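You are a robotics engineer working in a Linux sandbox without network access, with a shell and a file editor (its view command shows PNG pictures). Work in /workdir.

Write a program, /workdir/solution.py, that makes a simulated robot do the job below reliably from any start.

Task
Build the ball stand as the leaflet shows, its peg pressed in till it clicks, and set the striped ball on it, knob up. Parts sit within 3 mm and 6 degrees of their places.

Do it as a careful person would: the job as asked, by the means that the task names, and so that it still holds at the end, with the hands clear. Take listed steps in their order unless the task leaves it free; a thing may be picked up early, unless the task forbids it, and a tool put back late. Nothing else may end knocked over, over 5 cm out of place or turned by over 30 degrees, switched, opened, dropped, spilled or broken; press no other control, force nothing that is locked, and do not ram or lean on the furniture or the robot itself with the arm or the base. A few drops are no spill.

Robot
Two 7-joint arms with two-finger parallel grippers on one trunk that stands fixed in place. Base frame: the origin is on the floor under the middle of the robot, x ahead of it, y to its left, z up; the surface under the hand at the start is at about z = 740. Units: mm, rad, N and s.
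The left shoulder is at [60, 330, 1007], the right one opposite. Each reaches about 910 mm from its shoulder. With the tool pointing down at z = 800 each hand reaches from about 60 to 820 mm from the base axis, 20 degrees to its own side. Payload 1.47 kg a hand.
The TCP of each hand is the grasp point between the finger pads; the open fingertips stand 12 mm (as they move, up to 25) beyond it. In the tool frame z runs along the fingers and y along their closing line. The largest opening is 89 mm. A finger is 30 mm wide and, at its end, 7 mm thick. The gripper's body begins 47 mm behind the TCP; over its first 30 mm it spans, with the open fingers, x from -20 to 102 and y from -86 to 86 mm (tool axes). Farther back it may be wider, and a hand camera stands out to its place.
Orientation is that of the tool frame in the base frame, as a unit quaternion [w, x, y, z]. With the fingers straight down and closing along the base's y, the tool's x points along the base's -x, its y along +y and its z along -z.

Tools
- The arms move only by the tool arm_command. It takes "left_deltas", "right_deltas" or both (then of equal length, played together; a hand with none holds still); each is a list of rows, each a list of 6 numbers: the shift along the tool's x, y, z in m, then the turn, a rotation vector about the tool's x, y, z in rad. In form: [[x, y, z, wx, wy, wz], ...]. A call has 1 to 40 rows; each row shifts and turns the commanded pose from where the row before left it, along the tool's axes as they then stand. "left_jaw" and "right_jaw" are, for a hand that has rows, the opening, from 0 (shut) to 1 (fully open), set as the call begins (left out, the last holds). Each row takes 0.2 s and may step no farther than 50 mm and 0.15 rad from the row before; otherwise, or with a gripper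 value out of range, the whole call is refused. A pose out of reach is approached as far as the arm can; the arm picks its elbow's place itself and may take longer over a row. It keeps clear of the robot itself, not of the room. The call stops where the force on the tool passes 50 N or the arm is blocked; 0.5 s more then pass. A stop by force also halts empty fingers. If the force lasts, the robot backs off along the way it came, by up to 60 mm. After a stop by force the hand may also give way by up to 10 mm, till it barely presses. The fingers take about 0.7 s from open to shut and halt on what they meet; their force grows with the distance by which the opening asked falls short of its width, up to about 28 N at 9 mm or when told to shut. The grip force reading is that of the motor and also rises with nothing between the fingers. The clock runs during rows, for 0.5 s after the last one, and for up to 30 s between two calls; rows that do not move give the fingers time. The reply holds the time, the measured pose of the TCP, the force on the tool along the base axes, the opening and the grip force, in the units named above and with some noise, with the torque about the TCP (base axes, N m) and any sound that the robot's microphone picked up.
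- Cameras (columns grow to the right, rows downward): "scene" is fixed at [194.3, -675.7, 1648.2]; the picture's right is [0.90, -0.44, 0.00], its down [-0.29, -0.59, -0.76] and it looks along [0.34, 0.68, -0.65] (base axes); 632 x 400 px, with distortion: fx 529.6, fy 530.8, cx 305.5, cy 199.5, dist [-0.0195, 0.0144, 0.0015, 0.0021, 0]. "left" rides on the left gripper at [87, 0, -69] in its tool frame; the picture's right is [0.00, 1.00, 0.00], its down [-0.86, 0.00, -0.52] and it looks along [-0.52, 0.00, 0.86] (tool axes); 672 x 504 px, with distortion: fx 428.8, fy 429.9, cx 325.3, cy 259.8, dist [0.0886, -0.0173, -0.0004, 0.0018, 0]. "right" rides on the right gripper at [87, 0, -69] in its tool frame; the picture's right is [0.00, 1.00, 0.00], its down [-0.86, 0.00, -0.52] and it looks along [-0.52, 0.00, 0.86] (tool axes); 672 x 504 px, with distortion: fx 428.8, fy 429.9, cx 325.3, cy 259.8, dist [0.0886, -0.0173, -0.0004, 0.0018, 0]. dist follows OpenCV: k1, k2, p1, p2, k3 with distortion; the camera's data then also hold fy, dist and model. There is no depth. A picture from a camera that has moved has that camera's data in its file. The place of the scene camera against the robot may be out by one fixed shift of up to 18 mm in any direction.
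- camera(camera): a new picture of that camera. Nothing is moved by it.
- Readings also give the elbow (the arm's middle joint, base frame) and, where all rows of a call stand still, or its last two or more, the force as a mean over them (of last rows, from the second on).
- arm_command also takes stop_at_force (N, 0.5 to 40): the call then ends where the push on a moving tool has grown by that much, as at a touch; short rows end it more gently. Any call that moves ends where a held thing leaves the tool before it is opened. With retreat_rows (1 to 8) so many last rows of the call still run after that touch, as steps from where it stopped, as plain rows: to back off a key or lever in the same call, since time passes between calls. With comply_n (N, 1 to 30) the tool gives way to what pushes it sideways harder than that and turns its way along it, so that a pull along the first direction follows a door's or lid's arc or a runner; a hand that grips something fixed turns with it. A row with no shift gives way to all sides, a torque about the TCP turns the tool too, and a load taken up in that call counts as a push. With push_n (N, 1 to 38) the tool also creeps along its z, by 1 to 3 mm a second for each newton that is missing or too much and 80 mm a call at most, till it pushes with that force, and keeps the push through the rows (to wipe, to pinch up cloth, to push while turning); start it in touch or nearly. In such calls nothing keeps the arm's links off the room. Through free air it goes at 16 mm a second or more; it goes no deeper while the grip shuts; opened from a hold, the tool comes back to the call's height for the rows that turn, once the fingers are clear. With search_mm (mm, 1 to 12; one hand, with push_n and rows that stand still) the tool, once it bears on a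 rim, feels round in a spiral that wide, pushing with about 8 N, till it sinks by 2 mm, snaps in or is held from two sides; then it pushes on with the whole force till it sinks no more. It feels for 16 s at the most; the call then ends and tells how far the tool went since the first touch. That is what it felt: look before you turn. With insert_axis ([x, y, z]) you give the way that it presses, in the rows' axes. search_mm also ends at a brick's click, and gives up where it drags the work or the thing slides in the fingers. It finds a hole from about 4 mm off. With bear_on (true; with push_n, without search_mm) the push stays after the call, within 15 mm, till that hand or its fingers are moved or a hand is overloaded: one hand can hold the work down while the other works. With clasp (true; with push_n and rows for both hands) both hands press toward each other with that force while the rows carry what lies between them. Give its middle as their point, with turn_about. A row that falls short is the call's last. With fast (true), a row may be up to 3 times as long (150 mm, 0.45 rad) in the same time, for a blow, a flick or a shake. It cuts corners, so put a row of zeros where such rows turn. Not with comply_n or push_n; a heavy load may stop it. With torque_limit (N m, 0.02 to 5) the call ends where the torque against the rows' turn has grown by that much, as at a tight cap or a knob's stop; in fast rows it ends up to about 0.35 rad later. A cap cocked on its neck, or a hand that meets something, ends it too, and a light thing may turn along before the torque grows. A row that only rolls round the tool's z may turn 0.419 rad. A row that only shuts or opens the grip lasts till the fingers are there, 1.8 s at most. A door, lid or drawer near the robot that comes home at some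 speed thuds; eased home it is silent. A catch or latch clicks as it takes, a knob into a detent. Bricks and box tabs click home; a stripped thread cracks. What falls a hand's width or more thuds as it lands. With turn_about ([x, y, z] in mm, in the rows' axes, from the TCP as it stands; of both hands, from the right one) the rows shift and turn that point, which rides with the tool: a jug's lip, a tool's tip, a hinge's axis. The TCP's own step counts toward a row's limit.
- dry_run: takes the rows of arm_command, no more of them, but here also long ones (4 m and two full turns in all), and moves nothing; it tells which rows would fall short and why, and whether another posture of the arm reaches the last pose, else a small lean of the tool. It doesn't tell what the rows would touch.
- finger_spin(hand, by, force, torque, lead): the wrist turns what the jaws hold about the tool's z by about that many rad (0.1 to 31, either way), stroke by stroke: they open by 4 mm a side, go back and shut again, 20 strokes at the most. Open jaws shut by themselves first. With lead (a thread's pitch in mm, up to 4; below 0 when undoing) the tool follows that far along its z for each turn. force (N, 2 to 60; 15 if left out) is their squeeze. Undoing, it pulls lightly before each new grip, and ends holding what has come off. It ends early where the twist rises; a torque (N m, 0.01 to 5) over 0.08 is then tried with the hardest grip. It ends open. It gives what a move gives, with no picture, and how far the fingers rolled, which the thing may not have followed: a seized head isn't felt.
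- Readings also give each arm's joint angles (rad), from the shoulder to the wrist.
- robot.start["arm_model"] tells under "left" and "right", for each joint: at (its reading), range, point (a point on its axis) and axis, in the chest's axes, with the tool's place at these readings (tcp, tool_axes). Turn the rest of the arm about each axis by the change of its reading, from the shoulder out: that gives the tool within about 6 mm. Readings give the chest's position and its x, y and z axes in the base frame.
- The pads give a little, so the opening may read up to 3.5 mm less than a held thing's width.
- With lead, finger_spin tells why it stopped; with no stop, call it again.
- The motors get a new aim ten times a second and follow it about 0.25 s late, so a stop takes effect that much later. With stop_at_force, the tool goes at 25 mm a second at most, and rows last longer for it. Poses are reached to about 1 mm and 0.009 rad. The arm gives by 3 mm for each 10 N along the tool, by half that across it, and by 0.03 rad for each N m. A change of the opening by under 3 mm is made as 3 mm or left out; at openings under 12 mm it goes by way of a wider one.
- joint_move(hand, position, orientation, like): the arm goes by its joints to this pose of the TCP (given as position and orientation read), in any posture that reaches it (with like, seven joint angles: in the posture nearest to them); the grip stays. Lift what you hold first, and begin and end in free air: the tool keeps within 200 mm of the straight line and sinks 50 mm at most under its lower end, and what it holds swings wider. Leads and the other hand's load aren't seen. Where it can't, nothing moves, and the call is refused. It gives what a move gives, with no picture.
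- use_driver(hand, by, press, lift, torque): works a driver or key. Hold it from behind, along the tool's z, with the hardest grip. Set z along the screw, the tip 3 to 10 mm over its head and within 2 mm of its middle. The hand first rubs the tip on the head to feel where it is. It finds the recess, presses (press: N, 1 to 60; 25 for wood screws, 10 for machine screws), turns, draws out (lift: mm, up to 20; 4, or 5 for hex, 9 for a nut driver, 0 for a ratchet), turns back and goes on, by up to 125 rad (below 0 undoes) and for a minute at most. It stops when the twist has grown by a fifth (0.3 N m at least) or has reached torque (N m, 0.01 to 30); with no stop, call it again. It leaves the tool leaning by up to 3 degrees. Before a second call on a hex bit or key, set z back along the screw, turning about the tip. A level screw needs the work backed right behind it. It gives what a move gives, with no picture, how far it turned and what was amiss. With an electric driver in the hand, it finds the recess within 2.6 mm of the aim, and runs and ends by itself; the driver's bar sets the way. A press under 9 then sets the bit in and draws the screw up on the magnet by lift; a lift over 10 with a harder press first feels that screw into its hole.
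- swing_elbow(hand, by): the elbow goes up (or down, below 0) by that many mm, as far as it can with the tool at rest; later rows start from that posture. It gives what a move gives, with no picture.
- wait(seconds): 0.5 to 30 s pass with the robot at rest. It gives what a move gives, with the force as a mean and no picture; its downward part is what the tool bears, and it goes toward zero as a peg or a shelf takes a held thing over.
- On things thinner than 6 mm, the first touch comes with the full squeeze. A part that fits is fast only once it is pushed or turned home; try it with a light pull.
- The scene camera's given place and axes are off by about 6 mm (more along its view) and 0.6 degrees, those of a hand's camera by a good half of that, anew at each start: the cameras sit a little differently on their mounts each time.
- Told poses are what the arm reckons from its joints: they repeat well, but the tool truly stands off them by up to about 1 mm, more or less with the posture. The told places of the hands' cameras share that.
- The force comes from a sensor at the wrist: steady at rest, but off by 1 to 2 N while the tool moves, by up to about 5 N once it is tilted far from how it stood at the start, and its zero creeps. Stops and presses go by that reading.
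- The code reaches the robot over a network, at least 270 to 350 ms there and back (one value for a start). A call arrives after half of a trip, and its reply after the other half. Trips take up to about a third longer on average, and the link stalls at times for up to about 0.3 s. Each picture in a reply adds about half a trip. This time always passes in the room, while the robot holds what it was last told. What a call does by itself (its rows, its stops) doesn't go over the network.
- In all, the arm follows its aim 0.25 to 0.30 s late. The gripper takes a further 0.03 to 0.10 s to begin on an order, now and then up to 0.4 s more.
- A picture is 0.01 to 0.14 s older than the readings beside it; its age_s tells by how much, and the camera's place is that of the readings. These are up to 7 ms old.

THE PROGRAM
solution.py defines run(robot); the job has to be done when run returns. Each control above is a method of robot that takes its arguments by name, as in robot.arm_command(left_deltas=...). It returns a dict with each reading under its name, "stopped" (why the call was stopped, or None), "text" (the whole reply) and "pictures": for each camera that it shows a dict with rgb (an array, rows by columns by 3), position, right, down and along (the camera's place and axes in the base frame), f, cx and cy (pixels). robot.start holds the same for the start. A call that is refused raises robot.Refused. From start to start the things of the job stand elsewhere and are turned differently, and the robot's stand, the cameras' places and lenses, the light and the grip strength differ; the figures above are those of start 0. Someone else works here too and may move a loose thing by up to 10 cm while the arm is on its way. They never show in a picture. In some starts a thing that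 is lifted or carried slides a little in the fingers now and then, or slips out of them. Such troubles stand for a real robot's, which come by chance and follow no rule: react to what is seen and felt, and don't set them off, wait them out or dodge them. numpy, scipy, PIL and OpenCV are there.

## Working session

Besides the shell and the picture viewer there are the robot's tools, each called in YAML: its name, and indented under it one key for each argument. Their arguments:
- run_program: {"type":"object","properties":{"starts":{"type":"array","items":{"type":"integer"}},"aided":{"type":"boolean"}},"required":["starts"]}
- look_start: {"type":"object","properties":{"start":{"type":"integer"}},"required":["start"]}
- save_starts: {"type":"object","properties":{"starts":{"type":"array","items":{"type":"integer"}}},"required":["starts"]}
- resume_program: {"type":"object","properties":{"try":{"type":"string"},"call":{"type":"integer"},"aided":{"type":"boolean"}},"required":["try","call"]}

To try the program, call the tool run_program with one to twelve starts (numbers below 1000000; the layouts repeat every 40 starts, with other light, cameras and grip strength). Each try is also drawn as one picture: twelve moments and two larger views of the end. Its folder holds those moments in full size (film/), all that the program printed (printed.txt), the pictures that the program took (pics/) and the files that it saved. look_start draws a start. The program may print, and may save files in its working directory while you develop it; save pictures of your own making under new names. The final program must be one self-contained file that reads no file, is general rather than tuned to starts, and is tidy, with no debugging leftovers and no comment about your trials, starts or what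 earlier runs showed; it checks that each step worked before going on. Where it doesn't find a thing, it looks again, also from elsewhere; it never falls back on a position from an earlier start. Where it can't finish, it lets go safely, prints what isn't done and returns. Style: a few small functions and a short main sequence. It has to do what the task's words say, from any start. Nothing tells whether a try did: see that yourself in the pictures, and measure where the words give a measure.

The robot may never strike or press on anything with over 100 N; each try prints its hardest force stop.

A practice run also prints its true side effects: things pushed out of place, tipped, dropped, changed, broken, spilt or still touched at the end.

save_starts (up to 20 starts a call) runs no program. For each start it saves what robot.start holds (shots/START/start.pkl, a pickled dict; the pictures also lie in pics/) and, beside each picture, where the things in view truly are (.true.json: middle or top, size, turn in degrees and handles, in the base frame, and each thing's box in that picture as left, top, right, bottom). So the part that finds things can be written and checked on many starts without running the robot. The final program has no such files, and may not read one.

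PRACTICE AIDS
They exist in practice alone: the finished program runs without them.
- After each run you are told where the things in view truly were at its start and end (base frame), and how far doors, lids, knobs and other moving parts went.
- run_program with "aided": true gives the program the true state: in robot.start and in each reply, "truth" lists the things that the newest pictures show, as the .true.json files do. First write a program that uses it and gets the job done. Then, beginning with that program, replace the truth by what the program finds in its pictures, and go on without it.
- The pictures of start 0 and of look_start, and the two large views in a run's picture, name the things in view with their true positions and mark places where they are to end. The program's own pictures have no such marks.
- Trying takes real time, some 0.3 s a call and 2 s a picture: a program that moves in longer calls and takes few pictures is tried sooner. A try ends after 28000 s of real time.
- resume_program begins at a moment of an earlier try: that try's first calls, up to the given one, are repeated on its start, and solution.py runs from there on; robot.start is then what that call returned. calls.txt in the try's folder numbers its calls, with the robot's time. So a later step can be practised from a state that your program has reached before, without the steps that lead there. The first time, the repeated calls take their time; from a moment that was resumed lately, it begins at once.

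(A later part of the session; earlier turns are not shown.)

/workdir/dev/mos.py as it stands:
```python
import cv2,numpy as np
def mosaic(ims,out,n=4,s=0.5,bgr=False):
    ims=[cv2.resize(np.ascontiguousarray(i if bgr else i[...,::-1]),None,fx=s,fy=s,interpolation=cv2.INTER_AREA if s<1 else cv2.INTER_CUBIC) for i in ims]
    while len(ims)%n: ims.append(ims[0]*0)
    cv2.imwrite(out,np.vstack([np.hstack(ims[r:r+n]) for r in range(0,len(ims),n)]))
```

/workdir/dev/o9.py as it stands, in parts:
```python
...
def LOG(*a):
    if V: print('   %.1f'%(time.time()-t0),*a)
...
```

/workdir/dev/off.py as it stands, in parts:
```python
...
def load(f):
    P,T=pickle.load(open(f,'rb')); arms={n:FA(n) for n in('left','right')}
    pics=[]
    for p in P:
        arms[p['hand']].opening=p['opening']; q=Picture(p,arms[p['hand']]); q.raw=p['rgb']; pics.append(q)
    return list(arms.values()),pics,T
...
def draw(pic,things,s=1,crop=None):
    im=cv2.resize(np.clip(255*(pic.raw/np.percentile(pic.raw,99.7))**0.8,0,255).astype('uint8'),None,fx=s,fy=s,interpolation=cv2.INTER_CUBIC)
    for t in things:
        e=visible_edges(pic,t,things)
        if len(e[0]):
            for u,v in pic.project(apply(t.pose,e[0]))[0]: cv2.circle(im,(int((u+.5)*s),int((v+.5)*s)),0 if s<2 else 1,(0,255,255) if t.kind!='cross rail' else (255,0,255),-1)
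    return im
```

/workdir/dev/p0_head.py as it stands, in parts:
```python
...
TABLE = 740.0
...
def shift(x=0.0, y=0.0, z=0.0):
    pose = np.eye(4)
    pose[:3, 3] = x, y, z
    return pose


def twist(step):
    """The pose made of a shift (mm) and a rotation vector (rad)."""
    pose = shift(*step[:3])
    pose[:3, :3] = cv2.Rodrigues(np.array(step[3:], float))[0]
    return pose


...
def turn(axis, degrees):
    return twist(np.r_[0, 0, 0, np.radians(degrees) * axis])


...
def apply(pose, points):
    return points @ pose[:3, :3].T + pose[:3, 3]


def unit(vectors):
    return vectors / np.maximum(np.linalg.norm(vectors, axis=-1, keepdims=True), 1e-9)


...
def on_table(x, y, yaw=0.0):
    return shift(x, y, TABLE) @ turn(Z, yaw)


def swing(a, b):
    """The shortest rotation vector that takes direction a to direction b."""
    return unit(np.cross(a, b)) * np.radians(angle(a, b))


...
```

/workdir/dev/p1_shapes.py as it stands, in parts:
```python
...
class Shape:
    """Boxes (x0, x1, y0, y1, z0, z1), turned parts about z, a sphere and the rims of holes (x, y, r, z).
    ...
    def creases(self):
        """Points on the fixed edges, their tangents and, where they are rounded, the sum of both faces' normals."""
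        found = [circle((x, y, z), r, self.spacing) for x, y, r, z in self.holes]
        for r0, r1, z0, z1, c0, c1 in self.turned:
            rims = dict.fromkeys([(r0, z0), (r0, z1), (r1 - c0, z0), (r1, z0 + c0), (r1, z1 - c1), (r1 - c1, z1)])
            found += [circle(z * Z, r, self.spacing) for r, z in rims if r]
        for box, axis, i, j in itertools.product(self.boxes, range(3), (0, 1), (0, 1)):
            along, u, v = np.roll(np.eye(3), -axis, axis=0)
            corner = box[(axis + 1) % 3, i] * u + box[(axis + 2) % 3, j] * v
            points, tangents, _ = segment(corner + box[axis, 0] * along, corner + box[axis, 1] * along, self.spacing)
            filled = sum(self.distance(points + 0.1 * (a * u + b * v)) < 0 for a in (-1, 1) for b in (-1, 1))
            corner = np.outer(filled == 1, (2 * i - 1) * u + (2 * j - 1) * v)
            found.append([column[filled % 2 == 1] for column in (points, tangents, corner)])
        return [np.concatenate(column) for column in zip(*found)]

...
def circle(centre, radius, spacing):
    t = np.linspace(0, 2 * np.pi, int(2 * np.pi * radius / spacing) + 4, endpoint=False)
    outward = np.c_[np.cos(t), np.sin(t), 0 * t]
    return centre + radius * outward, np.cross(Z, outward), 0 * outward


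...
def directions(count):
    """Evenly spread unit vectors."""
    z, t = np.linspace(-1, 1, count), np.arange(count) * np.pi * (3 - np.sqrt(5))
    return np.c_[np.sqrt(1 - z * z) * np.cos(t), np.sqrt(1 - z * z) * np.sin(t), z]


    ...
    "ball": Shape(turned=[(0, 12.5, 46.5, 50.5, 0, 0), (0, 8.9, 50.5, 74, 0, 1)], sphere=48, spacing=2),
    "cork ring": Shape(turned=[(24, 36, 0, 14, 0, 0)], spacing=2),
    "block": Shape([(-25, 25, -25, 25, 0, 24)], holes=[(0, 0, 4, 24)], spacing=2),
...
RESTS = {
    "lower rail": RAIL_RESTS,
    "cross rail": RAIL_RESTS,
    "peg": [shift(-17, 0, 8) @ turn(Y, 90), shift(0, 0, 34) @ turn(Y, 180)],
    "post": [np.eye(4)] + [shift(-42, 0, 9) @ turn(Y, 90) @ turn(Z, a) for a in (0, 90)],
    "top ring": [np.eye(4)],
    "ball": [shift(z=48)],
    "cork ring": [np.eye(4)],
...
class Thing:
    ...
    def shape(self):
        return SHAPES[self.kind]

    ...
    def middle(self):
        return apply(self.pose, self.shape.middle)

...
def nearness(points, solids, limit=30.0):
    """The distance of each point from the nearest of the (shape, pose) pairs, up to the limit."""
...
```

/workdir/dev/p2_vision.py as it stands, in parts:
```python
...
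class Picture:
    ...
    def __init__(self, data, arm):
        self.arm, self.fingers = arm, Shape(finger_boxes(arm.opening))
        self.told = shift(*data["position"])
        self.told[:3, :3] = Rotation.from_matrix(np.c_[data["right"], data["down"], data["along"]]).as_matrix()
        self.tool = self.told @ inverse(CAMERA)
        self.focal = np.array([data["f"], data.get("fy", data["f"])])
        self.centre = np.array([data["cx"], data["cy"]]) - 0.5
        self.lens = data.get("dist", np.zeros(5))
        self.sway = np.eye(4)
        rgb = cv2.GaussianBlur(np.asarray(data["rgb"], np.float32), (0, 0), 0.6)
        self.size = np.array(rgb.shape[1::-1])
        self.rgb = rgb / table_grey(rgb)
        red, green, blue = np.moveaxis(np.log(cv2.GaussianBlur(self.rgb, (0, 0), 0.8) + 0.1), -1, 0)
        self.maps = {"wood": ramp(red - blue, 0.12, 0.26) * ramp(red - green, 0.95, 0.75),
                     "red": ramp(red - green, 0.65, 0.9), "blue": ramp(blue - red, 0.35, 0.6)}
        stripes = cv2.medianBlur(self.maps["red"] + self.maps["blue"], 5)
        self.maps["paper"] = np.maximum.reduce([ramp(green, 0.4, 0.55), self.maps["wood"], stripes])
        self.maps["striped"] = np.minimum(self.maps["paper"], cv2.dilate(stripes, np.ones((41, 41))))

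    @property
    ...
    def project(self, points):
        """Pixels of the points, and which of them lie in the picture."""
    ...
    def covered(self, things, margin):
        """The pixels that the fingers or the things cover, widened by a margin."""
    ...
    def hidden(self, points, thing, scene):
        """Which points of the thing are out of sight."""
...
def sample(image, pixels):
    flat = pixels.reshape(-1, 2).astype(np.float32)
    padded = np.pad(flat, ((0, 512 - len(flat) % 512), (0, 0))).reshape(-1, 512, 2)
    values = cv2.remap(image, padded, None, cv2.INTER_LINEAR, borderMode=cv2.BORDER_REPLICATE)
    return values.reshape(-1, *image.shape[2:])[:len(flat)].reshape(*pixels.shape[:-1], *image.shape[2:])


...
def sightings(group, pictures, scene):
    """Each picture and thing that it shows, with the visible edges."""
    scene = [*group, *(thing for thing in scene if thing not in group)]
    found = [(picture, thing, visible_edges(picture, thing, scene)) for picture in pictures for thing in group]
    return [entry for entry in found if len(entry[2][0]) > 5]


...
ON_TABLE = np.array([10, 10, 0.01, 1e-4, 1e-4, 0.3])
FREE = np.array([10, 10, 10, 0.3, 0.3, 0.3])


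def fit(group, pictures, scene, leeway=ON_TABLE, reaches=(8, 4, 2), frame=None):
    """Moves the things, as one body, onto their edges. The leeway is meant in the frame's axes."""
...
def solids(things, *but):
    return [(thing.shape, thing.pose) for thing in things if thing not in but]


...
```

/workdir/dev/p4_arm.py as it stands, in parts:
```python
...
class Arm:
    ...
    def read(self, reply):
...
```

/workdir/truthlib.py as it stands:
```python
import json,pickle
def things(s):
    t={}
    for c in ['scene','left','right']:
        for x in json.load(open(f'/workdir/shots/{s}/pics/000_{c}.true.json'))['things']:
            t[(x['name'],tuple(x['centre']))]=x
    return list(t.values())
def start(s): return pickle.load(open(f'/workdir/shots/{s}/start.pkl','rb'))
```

```bash
cd /workdir/dev; cat e1.py; cat o9.py; cat off.py; cat snaps.py; ls; ls ../runs ../shots | head -80
```

```text
# ---------------------------------------------------------------- experiment

VIEWS = [((480, 340, 1140), 180, 31), ((720, 340, 1140), 180, 31), ((720, 70, 1140), 180, 31), ((480, 70, 1140), 180, 31),
         ((400, 170, 1080), 20, 0), ((590, 30, 1020), 90, 0), ((620, 400, 1020), 270, 0)]
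KIND={'lower rail':'lower rail','cross rail':'cross rail','slotted post':'post','top ring':'top ring','peg block':'block','cork ring':'cork ring','locking peg':'peg','striped ball':'ball','leaflet':'leaflet'}
def from_truth(T):
    out=[]
    for t in T:
        k=KIND.get(t['name'])
        if k is None or any(o.kind==k and np.linalg.norm(o.c-t['centre'])<3 for o in out): continue
        th=Thing(k,on_table(*t['centre'][:2],t['yaw'])@RESTS[k][0]); th.c=np.array(t['centre'])
        if k=='leaflet':
            if abs(t['centre'][1])>450: continue
            th.pose=on_table(*t['centre'][:2],t['yaw']+90)@shift(-96)@RESTS[k][0]
        if k=='ball': th.pose[2,3]=t['centre'][2]-13
        out.append(th)
    return out

def viewpoint(eye, yaw, pitch):
    facing = turn(Z, yaw) @ turn(Y, pitch + 180)
    return shift(*(eye - apply(facing, CAMERA[:3, 3]))) @ facing

class Cell:
    def __init__(self, robot):
        self.robot = robot
        self.arms = [Arm(robot, name) for name in ("left", "right")]
        self.things = []
    def obstacles(self, *but):
        return [thing.solid for thing in self.things if thing not in but]
    def of(self, kind):
        return [thing for thing in self.things if thing.kind == kind]

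def way(cell, arm, goal, start=None):
    start = arm.pose if start is None else start
    points = gripper_points(round(max(arm.opening, 50)))[::4]
    if arm.held:
        points = np.r_[points, apply(arm.hold, arm.held.shape.surface())]
    for level in range(900, 1160, 30):
        ends = [raised(pose, max(level - pose[2, 3], 0)) for pose in (start, goal)]
        crossing = arm.route(*ends)[len(arm.route(ends[0])) - 1:]
        if min(apply(pose, points)[:, 2].min() for pose in crossing) > TABLE + 135 and room(crossing, points, cell.obstacles(arm.held), 20) >= 20:
            break
    return [*ends, goal]

def travel(cell, arm, goal, **options):
    if arm.go(*way(cell, arm, goal), **options):
        raise Trouble("stopped on the way")

def park(cell, arm):
    travel(cell, arm, arm.home, opening=WIDEST)
    arm.reset_posture()

def refit(cell, thing, picture, tag, **kw):
    before = thing.pose.copy()
    s = fit(thing, [picture], solids(cell.things, thing), **kw)
    LOG('fit', tag, thing.kind, P(thing.pose), 'd', D(before, thing.pose), 'support %.2f %d' % s)
    return s[0]

def truth(arm, name):
    for t in arm.robot.camera(camera=arm.name).get('truth') or []:
        if KIND.get(t['name']) in name: LOG('   truth', t['name'], t['centre'], t['yaw'], t['tilt'])

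def creep(arm, goal, direction, distances, **options):
    for d in distances:
        stop = arm.play([shift(*(-d * direction)) @ goal], **options)
        if stop: return stop

def pick(cell, thing, move):
    arm, grasp = move.arm, move.grasp
    thing.pose = move.pick
    travel(cell, arm, backed(thing.pose @ grasp.pose, HOVER), opening=grasp.width + SLACK)
    picture = arm.look()
    s = refit(cell, thing, picture, 'hover', reaches=(12, 6, 3, 2))
    SNAP(picture, cell.things, 'hover')
    if s < 0.45: raise Trouble('lost')
    tool = thing.pose @ grasp.pose
    arm.go(backed(tool, 45))
    creep(arm, tool, tool[:3, 2], (6, 0), stop_at_force=6)
    picture = arm.look()
    s = refit(cell, thing, picture, 'before grip', reaches=(6, 3, 2))
    SNAP(picture, cell.things, 'before')
    if s < 0.3:
        arm.go(backed(arm.pose, HOVER)); arm.go(raised(arm.pose, 60)); arm.look()
        new = [t for t in from_truth(_truth[0]) if t.kind == thing.kind]
        thing.pose = min(new, key=lambda t: apart(t.pose, thing.pose)[0] + 1000 * any(apart(t.pose, o.pose)[0] < 5 for o in cell.things if o is not thing)).pose
        park(cell, arm)
        raise Trouble('moved')
    arm.grip(0)
    picture = arm.look()
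    centred = arm.pose @ shift(y=-(inverse(arm.pose) @ thing.pose @ grasp.pose)[1, 3]) @ inverse(arm.pose)
    thing.pose = on_table(0, 0) @ shift(*centred[:2, 3], -TABLE) @ thing.pose
    refit(cell, thing, picture, 'gripped', reaches=(6, 3, 2))
    SNAP(picture, cell.things, 'gripped')
    arm.held, arm.hold = thing, inverse(arm.pose) @ thing.pose
    LOG('hold vs plan', D(inverse(grasp.pose), arm.hold), 'in tool', untwist(arm.hold @ grasp.pose)*[1,1,1,57.3,57.3,57.3])
    arm.go(raised(arm.pose, 30))

IN_HAND = np.array([3, 1, 3, 0.01, 0.05, 0.01])
def check_hold(cell, arm, picture):
    thing = arm.held
    before = thing.pose.copy()
    s0 = support(thing, [picture], solids(cell.things, thing))[0]
    s = fit(thing, [picture], solids(cell.things, thing), IN_HAND, arm.pose @ shift(z=15), (6, 3, 2))
    LOG('held free fit', untwist(inverse(arm.pose) @ thing.pose @ inverse(arm.hold))*[1,1,1,57.3,57.3,57.3], float(s0), float(s[0]), s[1])
    thing.pose = before

def release(arm, grasp):
    arm.held = None
    arm.grip(grasp.width + SLACK)
    arm.go(backed(arm.pose, HOVER))

def put(cell, thing, move):
    arm = move.arm
    tool = move.place @ inverse(arm.hold)
    travel(cell, arm, raised(tool, 30))
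    picture = arm.look(); check_hold(cell, arm, picture); SNAP(picture, cell.things, 'put')
    creep(arm, tool, -Z, (6, 3, -2), stop_at_force=3)
    release(arm, move.grasp)
    picture = arm.look()
    thing.pose = move.place
    refit(cell, thing, picture, 'put down')
    SNAP(picture, cell.things, 'put down')

def seat(cell, thing, move, target, entry, depth=None):
    arm = move.arm
    relative = inverse(target.pose) @ move.place
    tool = lambda: target.pose @ relative @ inverse(arm.hold)
    travel(cell, arm, raised(tool(), entry + 30))
    picture = arm.look(); check_hold(cell, arm, picture); refit(cell, target, picture, 'high'); SNAP(picture, cell.things, 'high')
    creep(arm, tool(), -Z, (entry + 12, entry + 8))
    picture = arm.look(); check_hold(cell, arm, picture); refit(cell, target, picture, 'low', reaches=(4, 2)); SNAP(picture, cell.things, 'low')
    creep(arm, tool(), -Z, (entry + 5, entry + 2))
    stop = creep(arm, tool(), -Z, (entry - 3, -2 if depth is None else entry - depth), stop_at_force=4)
    LOG('SEAT', thing.kind, 'left', D(tool(), arm.pose), stop)
    picture = arm.look(); SNAP(picture, cell.things, 'seated')
    release(arm, move.grasp)
    picture = arm.look()
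    if depth is None:
        thing.pose = target.pose @ relative
        refit(cell, thing, picture, 'seated')
    refit(cell, target, picture, 'after')
    LOG('RESULT', D(target.pose @ relative, thing.pose))
    SNAP(picture, cell.things, 'after')

def choose(cell, thing, goals, suits=None):
    for move in itertools.islice(moves(cell.arms, thing, goals, cell.obstacles(thing), suits), 12):
        a, b = move.pick @ move.grasp.pose, move.place @ move.grasp.pose
        LOG('try', move.arm.name, P(a), '->', P(b), move.grasp.cost)
        if move.arm.reaches(raised(backed(a, HOVER), 60), a, raised(a, 120), raised(b, 120), b, backed(b, HOVER)):
            return move

def upright(grasp):
    return grasp.pose[2, 2] < -0.999

def bring(*a):
    try: return bring_(*a)
    except Trouble as e:
        LOG(e); return bring_(*a)

def bring_(cell, thing, goal, suits, spots):
    move = choose(cell, thing, [goal], suits)
    if not move:
        for pose in [on_table(*spot, yaw) @ RESTS[thing.kind][0] for spot in spots for yaw in (0, 45, -45, 90, -90)]:
            if next(moves(cell.arms, Thing(thing.kind, pose), [goal], cell.obstacles(thing), suits), None):
                first = choose(cell, thing, [pose])
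                if first:
                    pick(cell, thing, first); put(cell, thing, first); park(cell, first.arm)
                    break
        move = choose(cell, thing, [goal], suits)
    pick(cell, thing, move)
    return move

def free_spots(cell, radius, *but):
    grid = np.stack(np.meshgrid(np.arange(380, 640, 10.), np.arange(-300, 301, 10.)), -1).reshape(-1, 2)
    gap = np.min([nearness(np.c_[grid, np.full(len(grid), TABLE + z)], cell.obstacles(*but), 200) for z in (5, 50)], axis=0)
    cost = np.maximum(radius + 70 - gap, 0) / 10 + np.linalg.norm(grid - [450, 0], axis=1) / 100
    return grid[np.argsort(cost)]

def run(robot):
    cell = Cell(robot)
    T = list(robot.start['truth'])
    for arm in cell.arms: park(cell, arm)
    pictures = []
    for arm in cell.arms:
        for (x, y, z), yaw, pitch in VIEWS:
            arm.go(viewpoint(np.array([x, y * arm.side, z]), yaw * arm.side, pitch)); pictures.append(arm.look())
        park(cell, arm)
    T += robot.camera(camera='scene')['truth']
    cell.things = from_truth(T)
    LOG([t.kind for t in cell.things])
    calibrate(cell.arms, [t for t in cell.things if t.kind not in ('leaflet', 'ball')], pictures, [t for t in cell.things if t.kind != 'leaflet'])
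    for arm in cell.arms: LOG('mount', untwist(arm.mount) * [1, 1, 1, 57.3, 57.3, 57.3])
    lower, cross, peg, ring, ball = (cell.of(k)[0] for k in ('lower rail', 'cross rail', 'peg', 'top ring', 'ball'))
    site = free_spots(cell, 76, lower)[0]
    move = choose(cell, lower, [on_table(*site, 45)]); pick(cell, lower, move); put(cell, lower, move); park(cell, move.arm)
    move = bring(cell, cross, lower.pose @ turn(Z, 90), lambda g: upright(g) and g.cost < 1 and inverse(g.pose)[0, 3] > 0, free_spots(cell, 76, cross)[:1])
    seat(cell, cross, move, lower, 12); park(cell, move.arm)
    move = bring(cell, peg, lower.pose @ shift(z=13), lambda g: 25 < angle(g.pose[:3, 2], -Z) < 45 and g.pose[2, 0] < 0, free_spots(cell, 30, peg)[:1])
    move.place = move.place @ shift(z=-9)
    seat(cell, peg, move, lower, 20, 8)
    arm = move.arm
    tool = tool_pose(apply(lower.pose, np.array([0, 0, 38 + 24.5])), 180)
    travel(cell, arm, raised(tool, 50), opening=0)
    peg.pose = lower.pose @ shift(z=12)
    picture = arm.look(); SNAP(picture, cell.things, 'press')
    creep(arm, tool, -Z, (25, 20)); creep(arm, tool, -Z, (0,), stop_at_force=3)
    p0 = arm.pose
    for i in range(16):
        if arm.reply[arm.name + '_wrist_force'][2] > 34: break
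        arm.play([raised(p0, -1.5 * (i + 1))], stop_at_force=40); arm.lead = inverse(arm.pose) @ raised(p0, -1.5 * (i + 1))
    picture = arm.look(); SNAP(picture, cell.things, 'pressed')
    arm.go(raised(arm.pose, 60))
    peg.pose = lower.pose @ shift(z=4)
    picture = arm.look(); SNAP(picture, cell.things, 'pressed up')
    park(cell, arm)
    for post, (rail, s) in zip(cell.of('post'), itertools.product((lower, cross), (1, -1))):
        move = bring(cell, post, rail.pose @ shift(s * NECK), lambda g: upright(g) and g.cost < 1, free_spots(cell, 30, post)[:1])
        seat(cell, post, move, rail, 24); park(cell, move.arm)
    move = bring(cell, ring, lower.pose @ shift(z=74), lambda g: upright(g) and g.cost < 1, free_spots(cell, 70, ring)[:1])
    seat(cell, ring, move, lower, 10); park(cell, move.arm)
    move = bring(cell, ball, lower.pose @ shift(z=115.7), None, free_spots(cell, 50, ball)[:1])
    seat(cell, ball, move, ring, 10); park(cell, move.arm)
import sys
exec(open('/workdir/dev/off.py').read())
V='-v' in sys.argv
def LOG(*a):
    if V: print('   %.1f'%(time.time()-t0),*a)
def report(things,T,pics):
    out=[]
    for t in things:
        c=[x for x in T if KIND.get(x['name'])==t.kind]
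        mid=t.middle
        if not c: out.append(f'{t.kind}: no truth {mid.round()}'); continue
        x=min(c,key=lambda x:np.linalg.norm(mid-x['centre']))
        d=np.linalg.norm((mid-x['centre'])[:3]); sc=agreement(sightings([t],pics,things))
        if t.kind=='leaflet':
            f=(on_table(*x['centre'][:2],x['yaw']+90)@shift(-96))[:3,3]; d=np.linalg.norm(f-t.pose[:3,3]); e=wrap(heading(t.pose[:3,1])-180-x['yaw'])
        elif t.kind=='ball': e=angle(t.pose[:3,2],Z)-x['tilt']
        elif t.kind=='peg': e=wrap(heading(t.pose[:3,2])-x['yaw'])
        elif t.kind=='cork ring': e=0
        else:
            m={'top ring':90,'block':90}.get(t.kind,180); e=(heading(t.pose[:3,0])-x['yaw']+m/2)%m-m/2
        bad=d>(3 if t.kind!='leaflet' else 8) or abs(e)>3
        out.append(('!!' if bad else '')+'%s %.1f/%.0f/%.2f'%(t.kind[:5],d,e,sc))
    return ' '.join(out)
for f in [a for a in sys.argv[1:] if a!='-v']:
    t0=time.time(); arms,pics,T=load(f'/workdir/runs/{f}/pics.pkl'); T=truthlib.things(int(f.split('start')[1])%40)+list(T)
    things=[]
    for kind in INVENTORY:
        t=find(kind,RESTS[kind][:1],pics,things)
        if t: things.append(t)
    t1=time.time()
    calibrate(arms,[t for t in things if t.kind not in('ball','leaflet')],pics,things); t2=time.time()
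    for t in things:
        if t.kind=='ball': fit([t],pics,things,FREE*[1,1,1,1e-4,1e-4,1e-4],(12,6,3)); orient_ball(t,pics,things)
        if t.kind=='leaflet': fit([t],pics,things)
    def alt(t,kind,T):
        o=[x for x in things if x is not t]; a=fit([Thing(t.kind,t.pose)],pics,o,reaches=(3,)); b=fit([Thing(kind,t.pose@T)],pics,o,reaches=(3,)); return round(float(a-b),3)
    print('margins',[alt(t,'post',turn(Z,90)) for t in things if t.kind=='post'],[alt(t,t.kind,RAIL_RESTS[2]) for t in things if 'rail' in t.kind])
    print(f,'%.0f %.0f %.0f s'%(t1-t0,t2-t1,time.time()-t2),'MISSING' if missing(things) else '',missing(things),report(things,T,pics),flush=True)
import pickle,glob,time,sys,os
import numpy as np
np.set_printoptions(suppress=True,precision=2,linewidth=150)
for f in ['p0_head','p1_shapes','p2_vision','p3_detect']:
    if os.path.exists(f'/workdir/dev/{f}.py'): exec(compile(open(f'/workdir/dev/{f}.py').read(),f,'exec'))
sys.path.insert(0,'/workdir');sys.path.insert(0,'/workdir/dev')
from mos import mosaic
import truthlib
class FA:
    def __init__(s,n): s.name=n;s.mount=np.eye(4);s.opening=88.8
def load(f):
    P,T=pickle.load(open(f,'rb')); arms={n:FA(n) for n in('left','right')}
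    pics=[]
    for p in P:
        arms[p['hand']].opening=p['opening']; q=Picture(p,arms[p['hand']]); q.raw=p['rgb']; pics.append(q)
    return list(arms.values()),pics,T
KIND={'lower rail':'lower rail','cross rail':'cross rail','slotted post':'post','top ring':'top ring','peg block':'block','cork ring':'cork ring','locking peg':'peg','striped ball':'ball','leaflet':'leaflet'}
def from_truth(T):
    out=[]
    for t in T:
        k=KIND.get(t['name'])
        if k is None or k=='leaflet' or (k=='ball' and t['tilt']>2): continue
        th=Thing(k,on_table(*t['centre'][:2],t['yaw'])@RESTS[k][0])
        if k=='ball': th.pose[2,3]=t['centre'][2]-13
        out.append(th)
    return out
def draw(pic,things,s=1,crop=None):
    im=cv2.resize(np.clip(255*(pic.raw/np.percentile(pic.raw,99.7))**0.8,0,255).astype('uint8'),None,fx=s,fy=s,interpolation=cv2.INTER_CUBIC)
    for t in things:
        e=visible_edges(pic,t,things)
        if len(e[0]):
            for u,v in pic.project(apply(t.pose,e[0]))[0]: cv2.circle(im,(int((u+.5)*s),int((v+.5)*s)),0 if s<2 else 1,(0,255,255) if t.kind!='cross rail' else (255,0,255),-1)
    return im
# usage: snaps.py run out.png scale idx...   (overlay of model edges on the snapped pictures)
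exec(open('/workdir/dev/off.py').read())
def snaps(run):
    out={}
    with open(f'/workdir/runs/{run}/snaps.pkl','rb') as f:
        while True:
            try: i,d=pickle.load(f)
            except EOFError: break
            d['rgb']=cv2.imdecode(d['rgb'],1)[...,::-1]
            a=FA(d['hand']); a.opening=d['opening']; a.mount=d['mount']
            p=Picture(d,a); p.raw=d['rgb']; p.tag=d['tag']; p.things=[Thing(k,q) for k,q in d['things']]
            out[i]=p
    return out
if __name__=='__main__':
    S=snaps(sys.argv[1]); s=float(sys.argv[3]); idx=[int(i) for i in sys.argv[4:]] or list(S)
    ims=[]
    for i in idx:
        p=S[i]; im=np.ascontiguousarray(draw(p,[t for t in p.things if t.kind!='leaflet'],max(s,1)))
        cv2.putText(im,f'{i} {p.tag}',(5,25),0,0.9,(255,255,255),2); ims.append(im)
    mosaic(ims,sys.argv[2],min(len(ims),max(1,int(2100/(672*s)))),min(s,1))
base0.py
dbg.py
e1.py
e2.py
mos.py
o1.py
o10.py
o2.py
o3.py
o4.py
o5.py
o6.py
o7.py
o8.py
o9.py
off.py
p0_head.py
p1_shapes.py
p2_vision.py
p3_detect.py
p4_arm.py
p5_plan.py
rect.py
snaps.py
t1.py
t2.py
t3.py
t4.py
z.py
../runs:
002_start1
004_start3
005_start3
006_start4
007_start13
008_start2
008_start23
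008_start3
008_start34
008_start35
008_start9
009_start3
010_start3
011_start3

../shots:
0
1
10
11
12
13
14
15
16
17
18
19
2
20
21
22
23
24
25
26
27
28
29
3
30
31
32
33
34
35
36
37
38
39
4
5
6
7
8
9
```

```bash
cd /workdir/dev; cat > o11.py <<'EOF'
import sys
exec(open('/workdir/dev/off.py').read())
f=sys.argv[1]
arms,pics,T=load(f'/workdir/runs/{f}/pics.pkl')
ims=[draw(p,[]) for p in pics]
print(len(ims))
mosaic(ims,'/workdir/v/a.png',4,0.6)
EOF
python o11.py 008_start2; cat mos.py; cat ../truthlib.py
```

```text
16
import cv2,numpy as np
def mosaic(ims,out,n=4,s=0.5,bgr=False):
    ims=[cv2.resize(np.ascontiguousarray(i if bgr else i[...,::-1]),None,fx=s,fy=s,interpolation=cv2.INTER_AREA if s<1 else cv2.INTER_CUBIC) for i in ims]
    while len(ims)%n: ims.append(ims[0]*0)
    cv2.imwrite(out,np.vstack([np.hstack(ims[r:r+n]) for r in range(0,len(ims),n)]))
import json,pickle
def things(s):
    t={}
    for c in ['scene','left','right']:
        for x in json.load(open(f'/workdir/shots/{s}/pics/000_{c}.true.json'))['things']:
            t[(x['name'],tuple(x['centre']))]=x
    return list(t.values())
def start(s): return pickle.load(open(f'/workdir/shots/{s}/start.pkl','rb'))
```

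View /workdir/v/a.png

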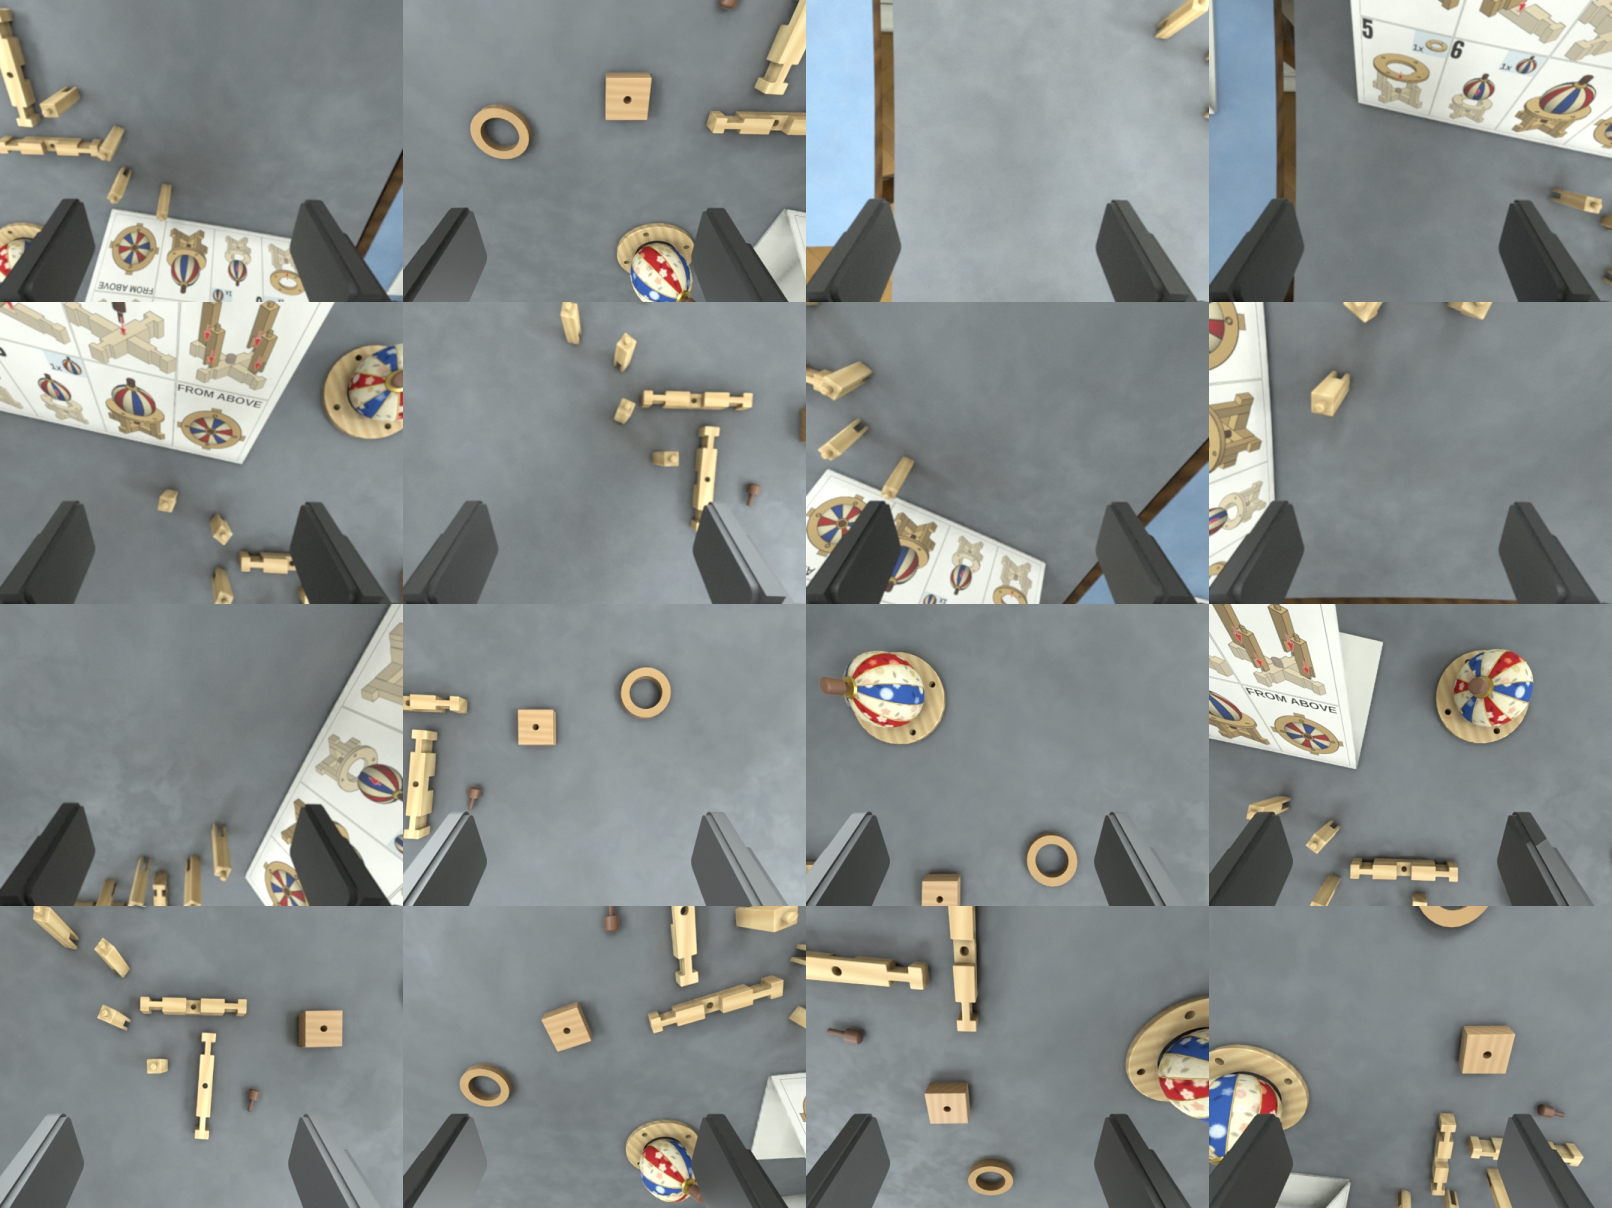

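```bash
cd /workdir/runs/011_start3; grep -E "held free|hold vs|SEAT|RESULT" log.txt | cut -c1-190 | head -60
```

```text
 110 hold vs plan [-0.91 -0.1   0.41 -0.21  0.06 -0.4 ] in tool [-0.89  0.21 -0.38 -0.21 -0.06  0.4 ]
 120 held free fit [-0.18  0.06  0.5   0.06 -0.88 -0.08] 0.6 0.78 162
 154 hold vs plan [ 0.48  0.17 -0.05 -0.38 -0.05 -0.05] in tool [-0.45  0.34  0.03  0.38 -0.05  0.05]
 161 held free fit [ 0.19 -0.06 -0.33 -0.07 -0.55  0.09] 0.81 0.87 200
 168 held free fit [ 0.19 -0.06 -0.35 -0.1  -0.48  0.13] 0.78 0.87 200
 174 SEAT cross rail left [ 0.25 -0.    0.45 -0.23  0.13 -0.18] stopped in row 2 (left hand): the force on the tool changed by as much as was asked; the commanded pose now lies on the row's 
 181 RESULT [-0.38  0.07  0.   -0.    0.    0.06]
 200 hold vs plan [ 0.15 -0.31 -0.03 -1.01 -0.02 -0.17] in tool [-0.06 -0.19  0.14  0.01  0.02 -1.03]
 210 held free fit [-2.21 -0.03  0.67 -0.    3.56  0.08] 0.59 0.8 80
 242 hold vs plan [ 0.12 -0.13  0.11 -0.11  0.08 -0.28] in tool [-0.22  0.04  0.01  0.26  0.08  0.14]
 251 held free fit [-1.62  0.09  1.68  0.17  0.14 -0.15] 0.64 0.72 90
 256 held free fit [-1.66  0.01  1.85  0.05 -0.   -0.04] 0.63 0.7 92
 263 SEAT peg left [-8.09  0.41 -9.93  0.18 -0.29 -0.12] None
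 271 RESULT [ 2.22  0.61 13.43 -0.07 -0.35  0.01]
 336 hold vs plan [ 0.72  0.1  -0.34 -0.04 -0.17 -1.71] in tool [-0.49  0.15  0.34  0.04 -0.17  1.71]
 344 held free fit [ 0.67  0.01 -0.25 -0.06 -0.45 -0.46] 0.73 0.76 173
 349 held free fit [ 0.95  0.02 -0.47  0.02 -0.52  0.15] 0.72 0.76 172
 359 SEAT post left [ 0.21 -0.41  0.28 -0.07  0.08  0.25] stopped in row 2 (left hand): the force on the tool changed by as much as was asked; the commanded pose now lies on the row's line, 
 367 RESULT [-0.35 -0.16  0.    0.    0.    0.12]
 388 hold vs plan [ 2.12 -0.46 -0.11 -0.15 -0.06 -1.74] in tool [-2.04 -0.27  0.11  0.15 -0.06  1.74]
 399 held free fit [-0.12  0.6   0.3   0.43  0.34 -0.78] 0.62 0.78 169
 405 held free fit [0.19 0.6  0.09 0.62 0.41 0.13] 0.65 0.81 171
 414 SEAT post left [  0.19  -0.05 -21.48  -0.21   0.12   0.14] stopped in row 1 (left hand): the force on the tool changed by as much as was asked; the commanded pose now lies on the row's 
 422 RESULT [ 0.07  0.07  0.   -0.    0.    0.72]
 447 hold vs plan [ 1.4  -0.12 -0.38 -0.23 -0.14  0.02] in tool [-1.21  0.18  0.38  0.23 -0.14 -0.02]
 457 held free fit [-1.34  0.14  1.19  0.14  0.67  0.19] 0.68 0.72 171
 462 held free fit [-0.27  0.12  0.4   0.17  0.17 -0.19] 0.69 0.73 171
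 470 SEAT post left [ -0.27   0.14 -22.35  -0.03   0.1    0.44] stopped in row 2 (left hand): the force on the tool changed by as much as was asked; the commanded pose now lies on the row's 
 476 RESULT [ 0.52  0.17 -0.   -0.    0.    0.17]
 501 hold vs plan [ 1.23  0.06 -0.24 -0.11 -0.04 -2.23] in tool [-1.18  0.21  0.24  0.11 -0.04  2.23]
 510 held free fit [-0.09 -0.11  0.12 -0.12 -0.05 -0.67] 0.69 0.71 171
 518 held free fit [ 0.25 -0.13 -0.11 -0.11 -0.17 -0.96] 0.66 0.7 172
 526 SEAT post left [ -0.08  -0.   -22.07  -0.14   0.05  -0.03] stopped in row 2 (left hand): the force on the tool changed by as much as was asked; the commanded pose now lies on the row's 
 534 RESULT [-0.12 -0.05  0.    0.    0.    0.29]
 564 hold vs plan [ 0.17  0.04  0.17 -0.02  0.2  -0.52] in tool [-0.67 -0.16 -0.28 -0.13  0.16  0.52]
 577 held free fit [ 0.51  0.22 -0.5   0.53  0.03 -0.05] 0.38 0.72 308
 585 held free fit [ 0.5   0.23 -0.49  0.54  0.02 -0.05] 0.39 0.72 308
 593 SEAT top ring left [ -0.17  -0.14 -10.17   0.06   0.02   0.02] stopped in row 2 (right hand): the force on the tool changed by as much as was asked; the commanded pose now lies on the r
 602 RESULT [-1.62 -1.6   0.    0.   -0.    2.85]
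 629 hold vs plan [ 0.29  0.11 -0.36 -0.07  0.1  -3.77] in tool [-0.43  0.2   0.36  0.07  0.1   3.77]
 640 held free fit [ 0.43 -0.37 -0.75 -0.43 -0.23 -0.  ] 0.62 0.76 151
 648 held free fit [ 0.4  -0.26 -0.7  -0.36 -0.26 -0.  ] 0.61 0.76 151
 661 SEAT ball left [ 0.28 -1.34 -6.34  0.09  0.21 -0.08] stopped in row 2 (right hand): the force on the tool changed by as much as was asked; the commanded pose now lies on the row's line,
 671 RESULT [-0.35 -2.61 -0.    0.   -0.    7.9 ]
```

```bash
cd /workdir/dev; python - <<'EOF'
import re
s=open('p2_vision.py').read()
s=s.replace('''        self.maps["striped"] = np.minimum(self.maps["paper"], cv2.dilate(stripes, np.ones((41, 41))))
''','''        self.maps["striped"] = np.minimum(stripes, cv2.dilate(cv2.medianBlur(self.maps["red"], 5), np.ones((71, 71))))
''')
s=s.replace('''FREE = np.array([10, 10, 10, 0.3, 0.3, 0.3])
''','''ADRIFT = np.array([10, 10, 10, 1e-4, 1e-4, 1e-4])
FREE = np.array([10, 10, 10, 0.3, 0.3, 0.3])
''')
open('p2_vision.py','w').write(s)
s=open('p1_shapes.py').read()
s=s.replace('''    "cork ring": Shape(turned''','''    "sphere": Shape(sphere=48, spacing=2),
    "cork ring": Shape(turned''')
s=s.replace('''    "ball": [shift(z=48)],''','''    "sphere": [shift(z=52)],''')
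open('p1_shapes.py','w').write(s)
EOF
cat > p3_detect.py <<'EOF'


# ---------------------------------------------------------------- finding things

CELL = 2.5
PLAN = np.stack(np.meshgrid(np.arange(270, 980, CELL), np.arange(-530, 530, CELL), indexing="ij"), -1)

# What stands on the table, in the order in which it is sought, each thing hiding its pixels from the later ones.
INVENTORY = ["leaflet", "ball", "top ring", "lower rail", "cross rail", "block", "cork ring",
             "post", "post", "post", "post", "peg"]
COLOURS = {"leaflet": "paper", "sphere": "striped"}
# What a thing's outline from above leaves open, so that its edges have to tell.
DOUBTS = {kind: [turn(Z, a) for a in angles] for kind, angles in
          {"top ring": range(0, 90, 10), "post": range(0, 180, 30), "peg": (0, 180, 30, -30), "block": (0, 45)}.items()}
DOUBTS["sphere"] = [shift(x, y) for x in (0, -13, 13) for y in (0, -13, 13)]


def layer(pictures, masks, colour, height):
    """For a level plane above the table, the share of the pictures that show the colour at each of its points."""
    points = np.dstack([PLAN, np.full(PLAN.shape[:2], TABLE + height)]).astype(np.float32)
    total = count = 0
    for picture, mask in zip(pictures, masks):
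        pixels, seen = picture.project(points)
        seen = seen & (sample(mask, pixels) == 0)
        total, count = total + seen * sample(picture.maps[colour], pixels), count + seen
    return (total / (count + 0.7)).astype(np.float32)


def likely_places(kind, rest, pictures, masks, count=3):
    """The places and turns at which a section through the resting thing best matches the pictures."""
    thing = Thing(kind, rest)
    surface = apply(rest, thing.shape.surface)
    height = {"leaflet": 10, "sphere": 65, "peg": thing.middle[2]}.get(kind, min(surface[:, 2].max() - 2, 70))
    evidence = layer(pictures, masks, COLOURS.get(kind, "wood"), height)
    span = np.arange(-1.0 * int(thing.shape.radius / CELL + 6), int(thing.shape.radius / CELL + 6) + 1) * CELL
    patch = np.stack(np.meshgrid(span, span, [height], indexing="ij"), -1)[:, :, 0]
    step = int(400 / np.abs(surface[:, :2]).max())
    yaws = {"leaflet": range(-45, 46, 3), "sphere": [0], "top ring": [0], "cork ring": [0]}.get(kind, range(0, 360, step))
    scores = []
    for yaw in yaws:
        gap = nearness(apply(turn(Z, -yaw), patch), [thing.solid], 12)
        inside, around = gap < 0, (gap > 3) & (gap < 11)
        kernel = inside / inside.sum() - around / around.sum()
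        scores.append(cv2.filter2D(evidence, -1, kernel.astype(np.float32), borderType=cv2.BORDER_CONSTANT))
    best, which, places = np.max(scores, axis=0), np.argmax(scores, axis=0), []
    least = max(0.6 * best.max(), 0.08)
    while len(places) < count and best.max() > least:
        peak = np.unravel_index(best.argmax(), best.shape)
        places.append(on_table(*PLAN[peak], yaws[which[peak]]))
        best[np.linalg.norm(PLAN - PLAN[peak], axis=-1) < 25] = 0
    return places


def best_views(thing, pictures, scene, count):
    """The pictures that show the most of the thing, from the nearest."""
    def worth(sighting):
        return -len(sighting[2][0]) / np.linalg.norm(sighting[0].pose[:3, 3] - thing.middle)
    return [picture for picture, _, _ in sorted(sightings([thing], pictures, scene), key=worth)[:count]]


def try_out(kind, pose, views, scene):
    """Fits a thing in each view alone, which needs no calibration. Returns its score and the best fit."""
    trials = [Thing(kind, pose) for _ in views]
    leeway, reaches = ADRIFT if kind == "sphere" else ON_TABLE, (20, 8, 3) if kind in COLOURS else (9, 3)
    scores = [fit([trial], [view], scene, leeway, reaches) for trial, view in zip(trials, views)]
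    return sum(scores) / max(len(scores), 2), trials[np.argmax(scores)]


def find(kind, pictures, scene, any_rest=False):
    """The thing of this kind that best fits what the scene does not yet explain, or None."""
    if kind == "ball":
        sphere = find("sphere", pictures, scene)
        return sphere and oriented(sphere, pictures, scene)
    masks = [picture.covered(scene, 5) for picture in pictures]
    results = []
    for rest in RESTS[kind] if any_rest else RESTS[kind][:1]:
        for place in likely_places(kind, rest, pictures, masks):
            views = best_views(Thing(kind, place @ rest), pictures, scene, 4)
            if views:
                results += [try_out(kind, place @ doubt @ rest, views, scene) for doubt in DOUBTS.get(kind, [np.eye(4)])]
    results = [(score, thing) for score, thing in results
               if nearness(apply(thing.pose, thing.shape.surface), solids(scene), 1).min() > -7]
    LOG('find', kind, [(round(float(s), 2), t.middle.round().tolist()) for s, t in sorted(results, key=lambda r: -r[0])[:4]])
    score, thing = max(results, key=lambda result: result[0], default=(0, None))
    return thing if score > 0.35 else None


def oriented(sphere, pictures, scene):
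    """The ball in this sphere: its axis is that of the three red and three blue stripes, with the knob at one end."""
    centre, normals = sphere.pose[:3, 3], directions(1500)
    points, total, count = centre + sphere.shape.sphere * normals, np.zeros(1500), np.full(1500, 0.3)
    for picture in pictures:
        pixels, seen = picture.project(points)
        seen &= np.sum(normals * unit(picture.pose[:3, 3] - points), axis=1) > 0.3
        if seen.any():
            seen[seen] = ~picture.hidden(points[seen], sphere, scene)
            total += seen * (sample(picture.maps["red"], pixels) - sample(picture.maps["blue"], pixels))
            count += seen

    def stripiness(pose):
        local = normals @ pose[:3, :3]
        return abs(np.sum(total / count * np.exp(3j * np.arctan2(local[:, 1], local[:, 0]))))
    pose = max((twist(np.r_[centre, swing(Z, axis)]) for axis in directions(3000)[1500:]), key=stripiness)
    trials = [Thing("ball", p) for p in (pose, pose @ turn(X, 180)) if apply(p, 70 * Z)[2] > TABLE]
    scores = [fit([trial], pictures, scene, FREE, (8, 4, 2)) for trial in trials]
    LOG('ball axis', scores, [t.pose[:3, 2] for t in trials])
    return trials[np.argmax(scores)]


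def missing(things):
    kinds = list(INVENTORY)
    for thing in things:
        kinds.remove(thing.kind)
    return kinds
EOF
python - <<'EOF'
s=open('/workdir/dev/o9.py').read()
s=s.replace("t=find(kind,RESTS[kind][:1],pics,things)","t=find(kind,pics,things)")
s=s.replace("if t.kind=='ball': fit([t],pics,things,FREE*[1,1,1,1e-4,1e-4,1e-4],(12,6,3)); orient_ball(t,pics,things)",
"""if t.kind=='ball':
            o=[x for x in things if x is not t]; sp=Thing('sphere',shift(*t.pose[:3,3])); fit([sp],pics,o,ADRIFT); t.pose=oriented(sp,pics,o).pose""")
open('/workdir/dev/o9.py','w').write(s)
EOF
(python o9.py 008_start{2,9,23} > ../v/a.txt &  python o9.py 008_start{34,35} 007_start13 > ../v/b.txt; wait); cat ../v/a.txt ../v/b.txt
```

```text
Traceback (most recent call last):
  File "/workdir/dev/o9.py", line 28, in <module>
    t=find(kind,pics,things)
  File "p3_detect", line 72, in find
  File "p3_detect", line 78, in find
  File "p3_detect", line 58, in best_views
  File "p2_vision", line 95, in sightings
  File "p2_vision", line 85, in visible_edges
  File "p1_shapes", line 87, in outline
ValueError: not enough values to unpack (expected 3, got 0)
Traceback (most recent call last):
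  File "/workdir/dev/o9.py", line 28, in <module>
    t=find(kind,pics,things)
  File "p3_detect", line 72, in find
  File "p3_detect", line 78, in find
  File "p3_detect", line 58, in best_views
  File "p2_vision", line 95, in sightings
  File "p2_vision", line 85, in visible_edges
  File "p1_shapes", line 87, in outline
ValueError: not enough values to unpack (expected 3, got 0)
```

```bash
cd /workdir/dev; python - <<'EOF'
s=open('p1_shapes.py').read()
s=s.replace('''        found = [circle((x, y, z), r, self.spacing) for x, y, r, z in self.holes]
''','''        found = [np.zeros((3, 0, 3)), *(circle((x, y, z), r, self.spacing) for x, y, r, z in self.holes)]
''')
open('p1_shapes.py','w').write(s)
EOF
(python o9.py 008_start{2,9,23} > ../v/a.txt &  python o9.py 008_start{34,35} 007_start13 > ../v/b.txt; wait); cat ../v/a.txt ../v/b.txt
```

```text
margins [0.166, 0.112, 0.107, 0.096] [-0.131, -0.066]
008_start2 35 6 3 s  [] leaflet: no truth [833. 244. 872.] ball 0.4/-1/0.77 top r 1.1/-0/0.85 !!lower 117.0/87/0.79 !!cross 116.5/-87/0.80 block 0.6/-0/0.95 cork  0.8/0/0.92 post 0.8/-1/0.83 post 0.1/-1/0.81 post 0.6/-1/0.85 post 0.9/-1/0.80 peg 0.8/0/0.75
margins [0.087, 0.08, 0.108, 0.106] [0.057, 0.123]
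008_start9 32 7 4 s  [] leaflet: no truth [857. 297. 872.] ball 1.1/0/0.75 top r 0.7/-0/0.90 lower 1.0/0/0.91 cross 0.8/0/0.90 block 0.9/0/0.94 cork  0.7/0/0.90 post 0.7/-0/0.90 post 0.8/0/0.90 post 0.9/0/0.88 post 0.8/-0/0.91 peg 1.1/0/0.84
margins [0.116, 0.12, 0.121, 0.127] [0.072, 0.091]
008_start23 34 7 3 s  [] leaflet: no truth [878. 147. 872.] ball 0.7/0/0.78 top r 0.1/-0/0.84 lower 0.6/0/0.89 cross 0.4/-0/0.89 block 0.3/0/0.93 cork  0.1/0/0.89 post 0.4/1/0.82 post 0.9/-0/0.82 post 0.6/-0/0.80 post 0.7/-0/0.80 peg 0.8/0/0.74
margins [0.109, 0.129, 0.1, 0.118] [0.074, 0.121]
008_start34 35 7 4 s  [] leaflet: no truth [865. 252. 872.] ball 1.3/0/0.83 top r 1.2/0/0.91 lower 0.7/-0/0.88 cross 0.9/-0/0.89 block 0.8/0/0.93 cork  0.6/0/0.91 post 0.8/0/0.88 post 0.5/0/0.85 post 0.8/0/0.85 post 0.4/-0/0.84 peg 0.6/-0/0.76
margins [0.111, 0.125, 0.094, 0.105] [0.073, 0.11]
008_start35 34 7 4 s  [] leafl 1.7/-0/0.42 ball 1.2/-0/0.78 top r 1.2/0/0.89 lower 1.1/-0/0.88 cross 1.1/-0/0.91 block 1.1/0/0.94 cork  0.9/0/0.91 post 0.8/-1/0.83 post 0.9/1/0.85 post 1.5/-1/0.85 post 1.4/0/0.86 peg 0.4/-1/0.77
margins [0.125, 0.134, 0.101, 0.089] [0.064, 0.128]
007_start13 32 6 3 s  [] leaflet: no truth [865. 210. 872.] !!ball 2.0/3/0.88 top r 1.5/0/0.88 lower 1.2/0/0.89 cross 0.8/1/0.90 block 0.7/-0/0.92 cork  0.4/0/0.95 post 0.8/-0/0.83 post 1.5/0/0.86 post 0.9/0/0.82 post 0.9/-0/0.84 peg 0.6/1/0.77
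```

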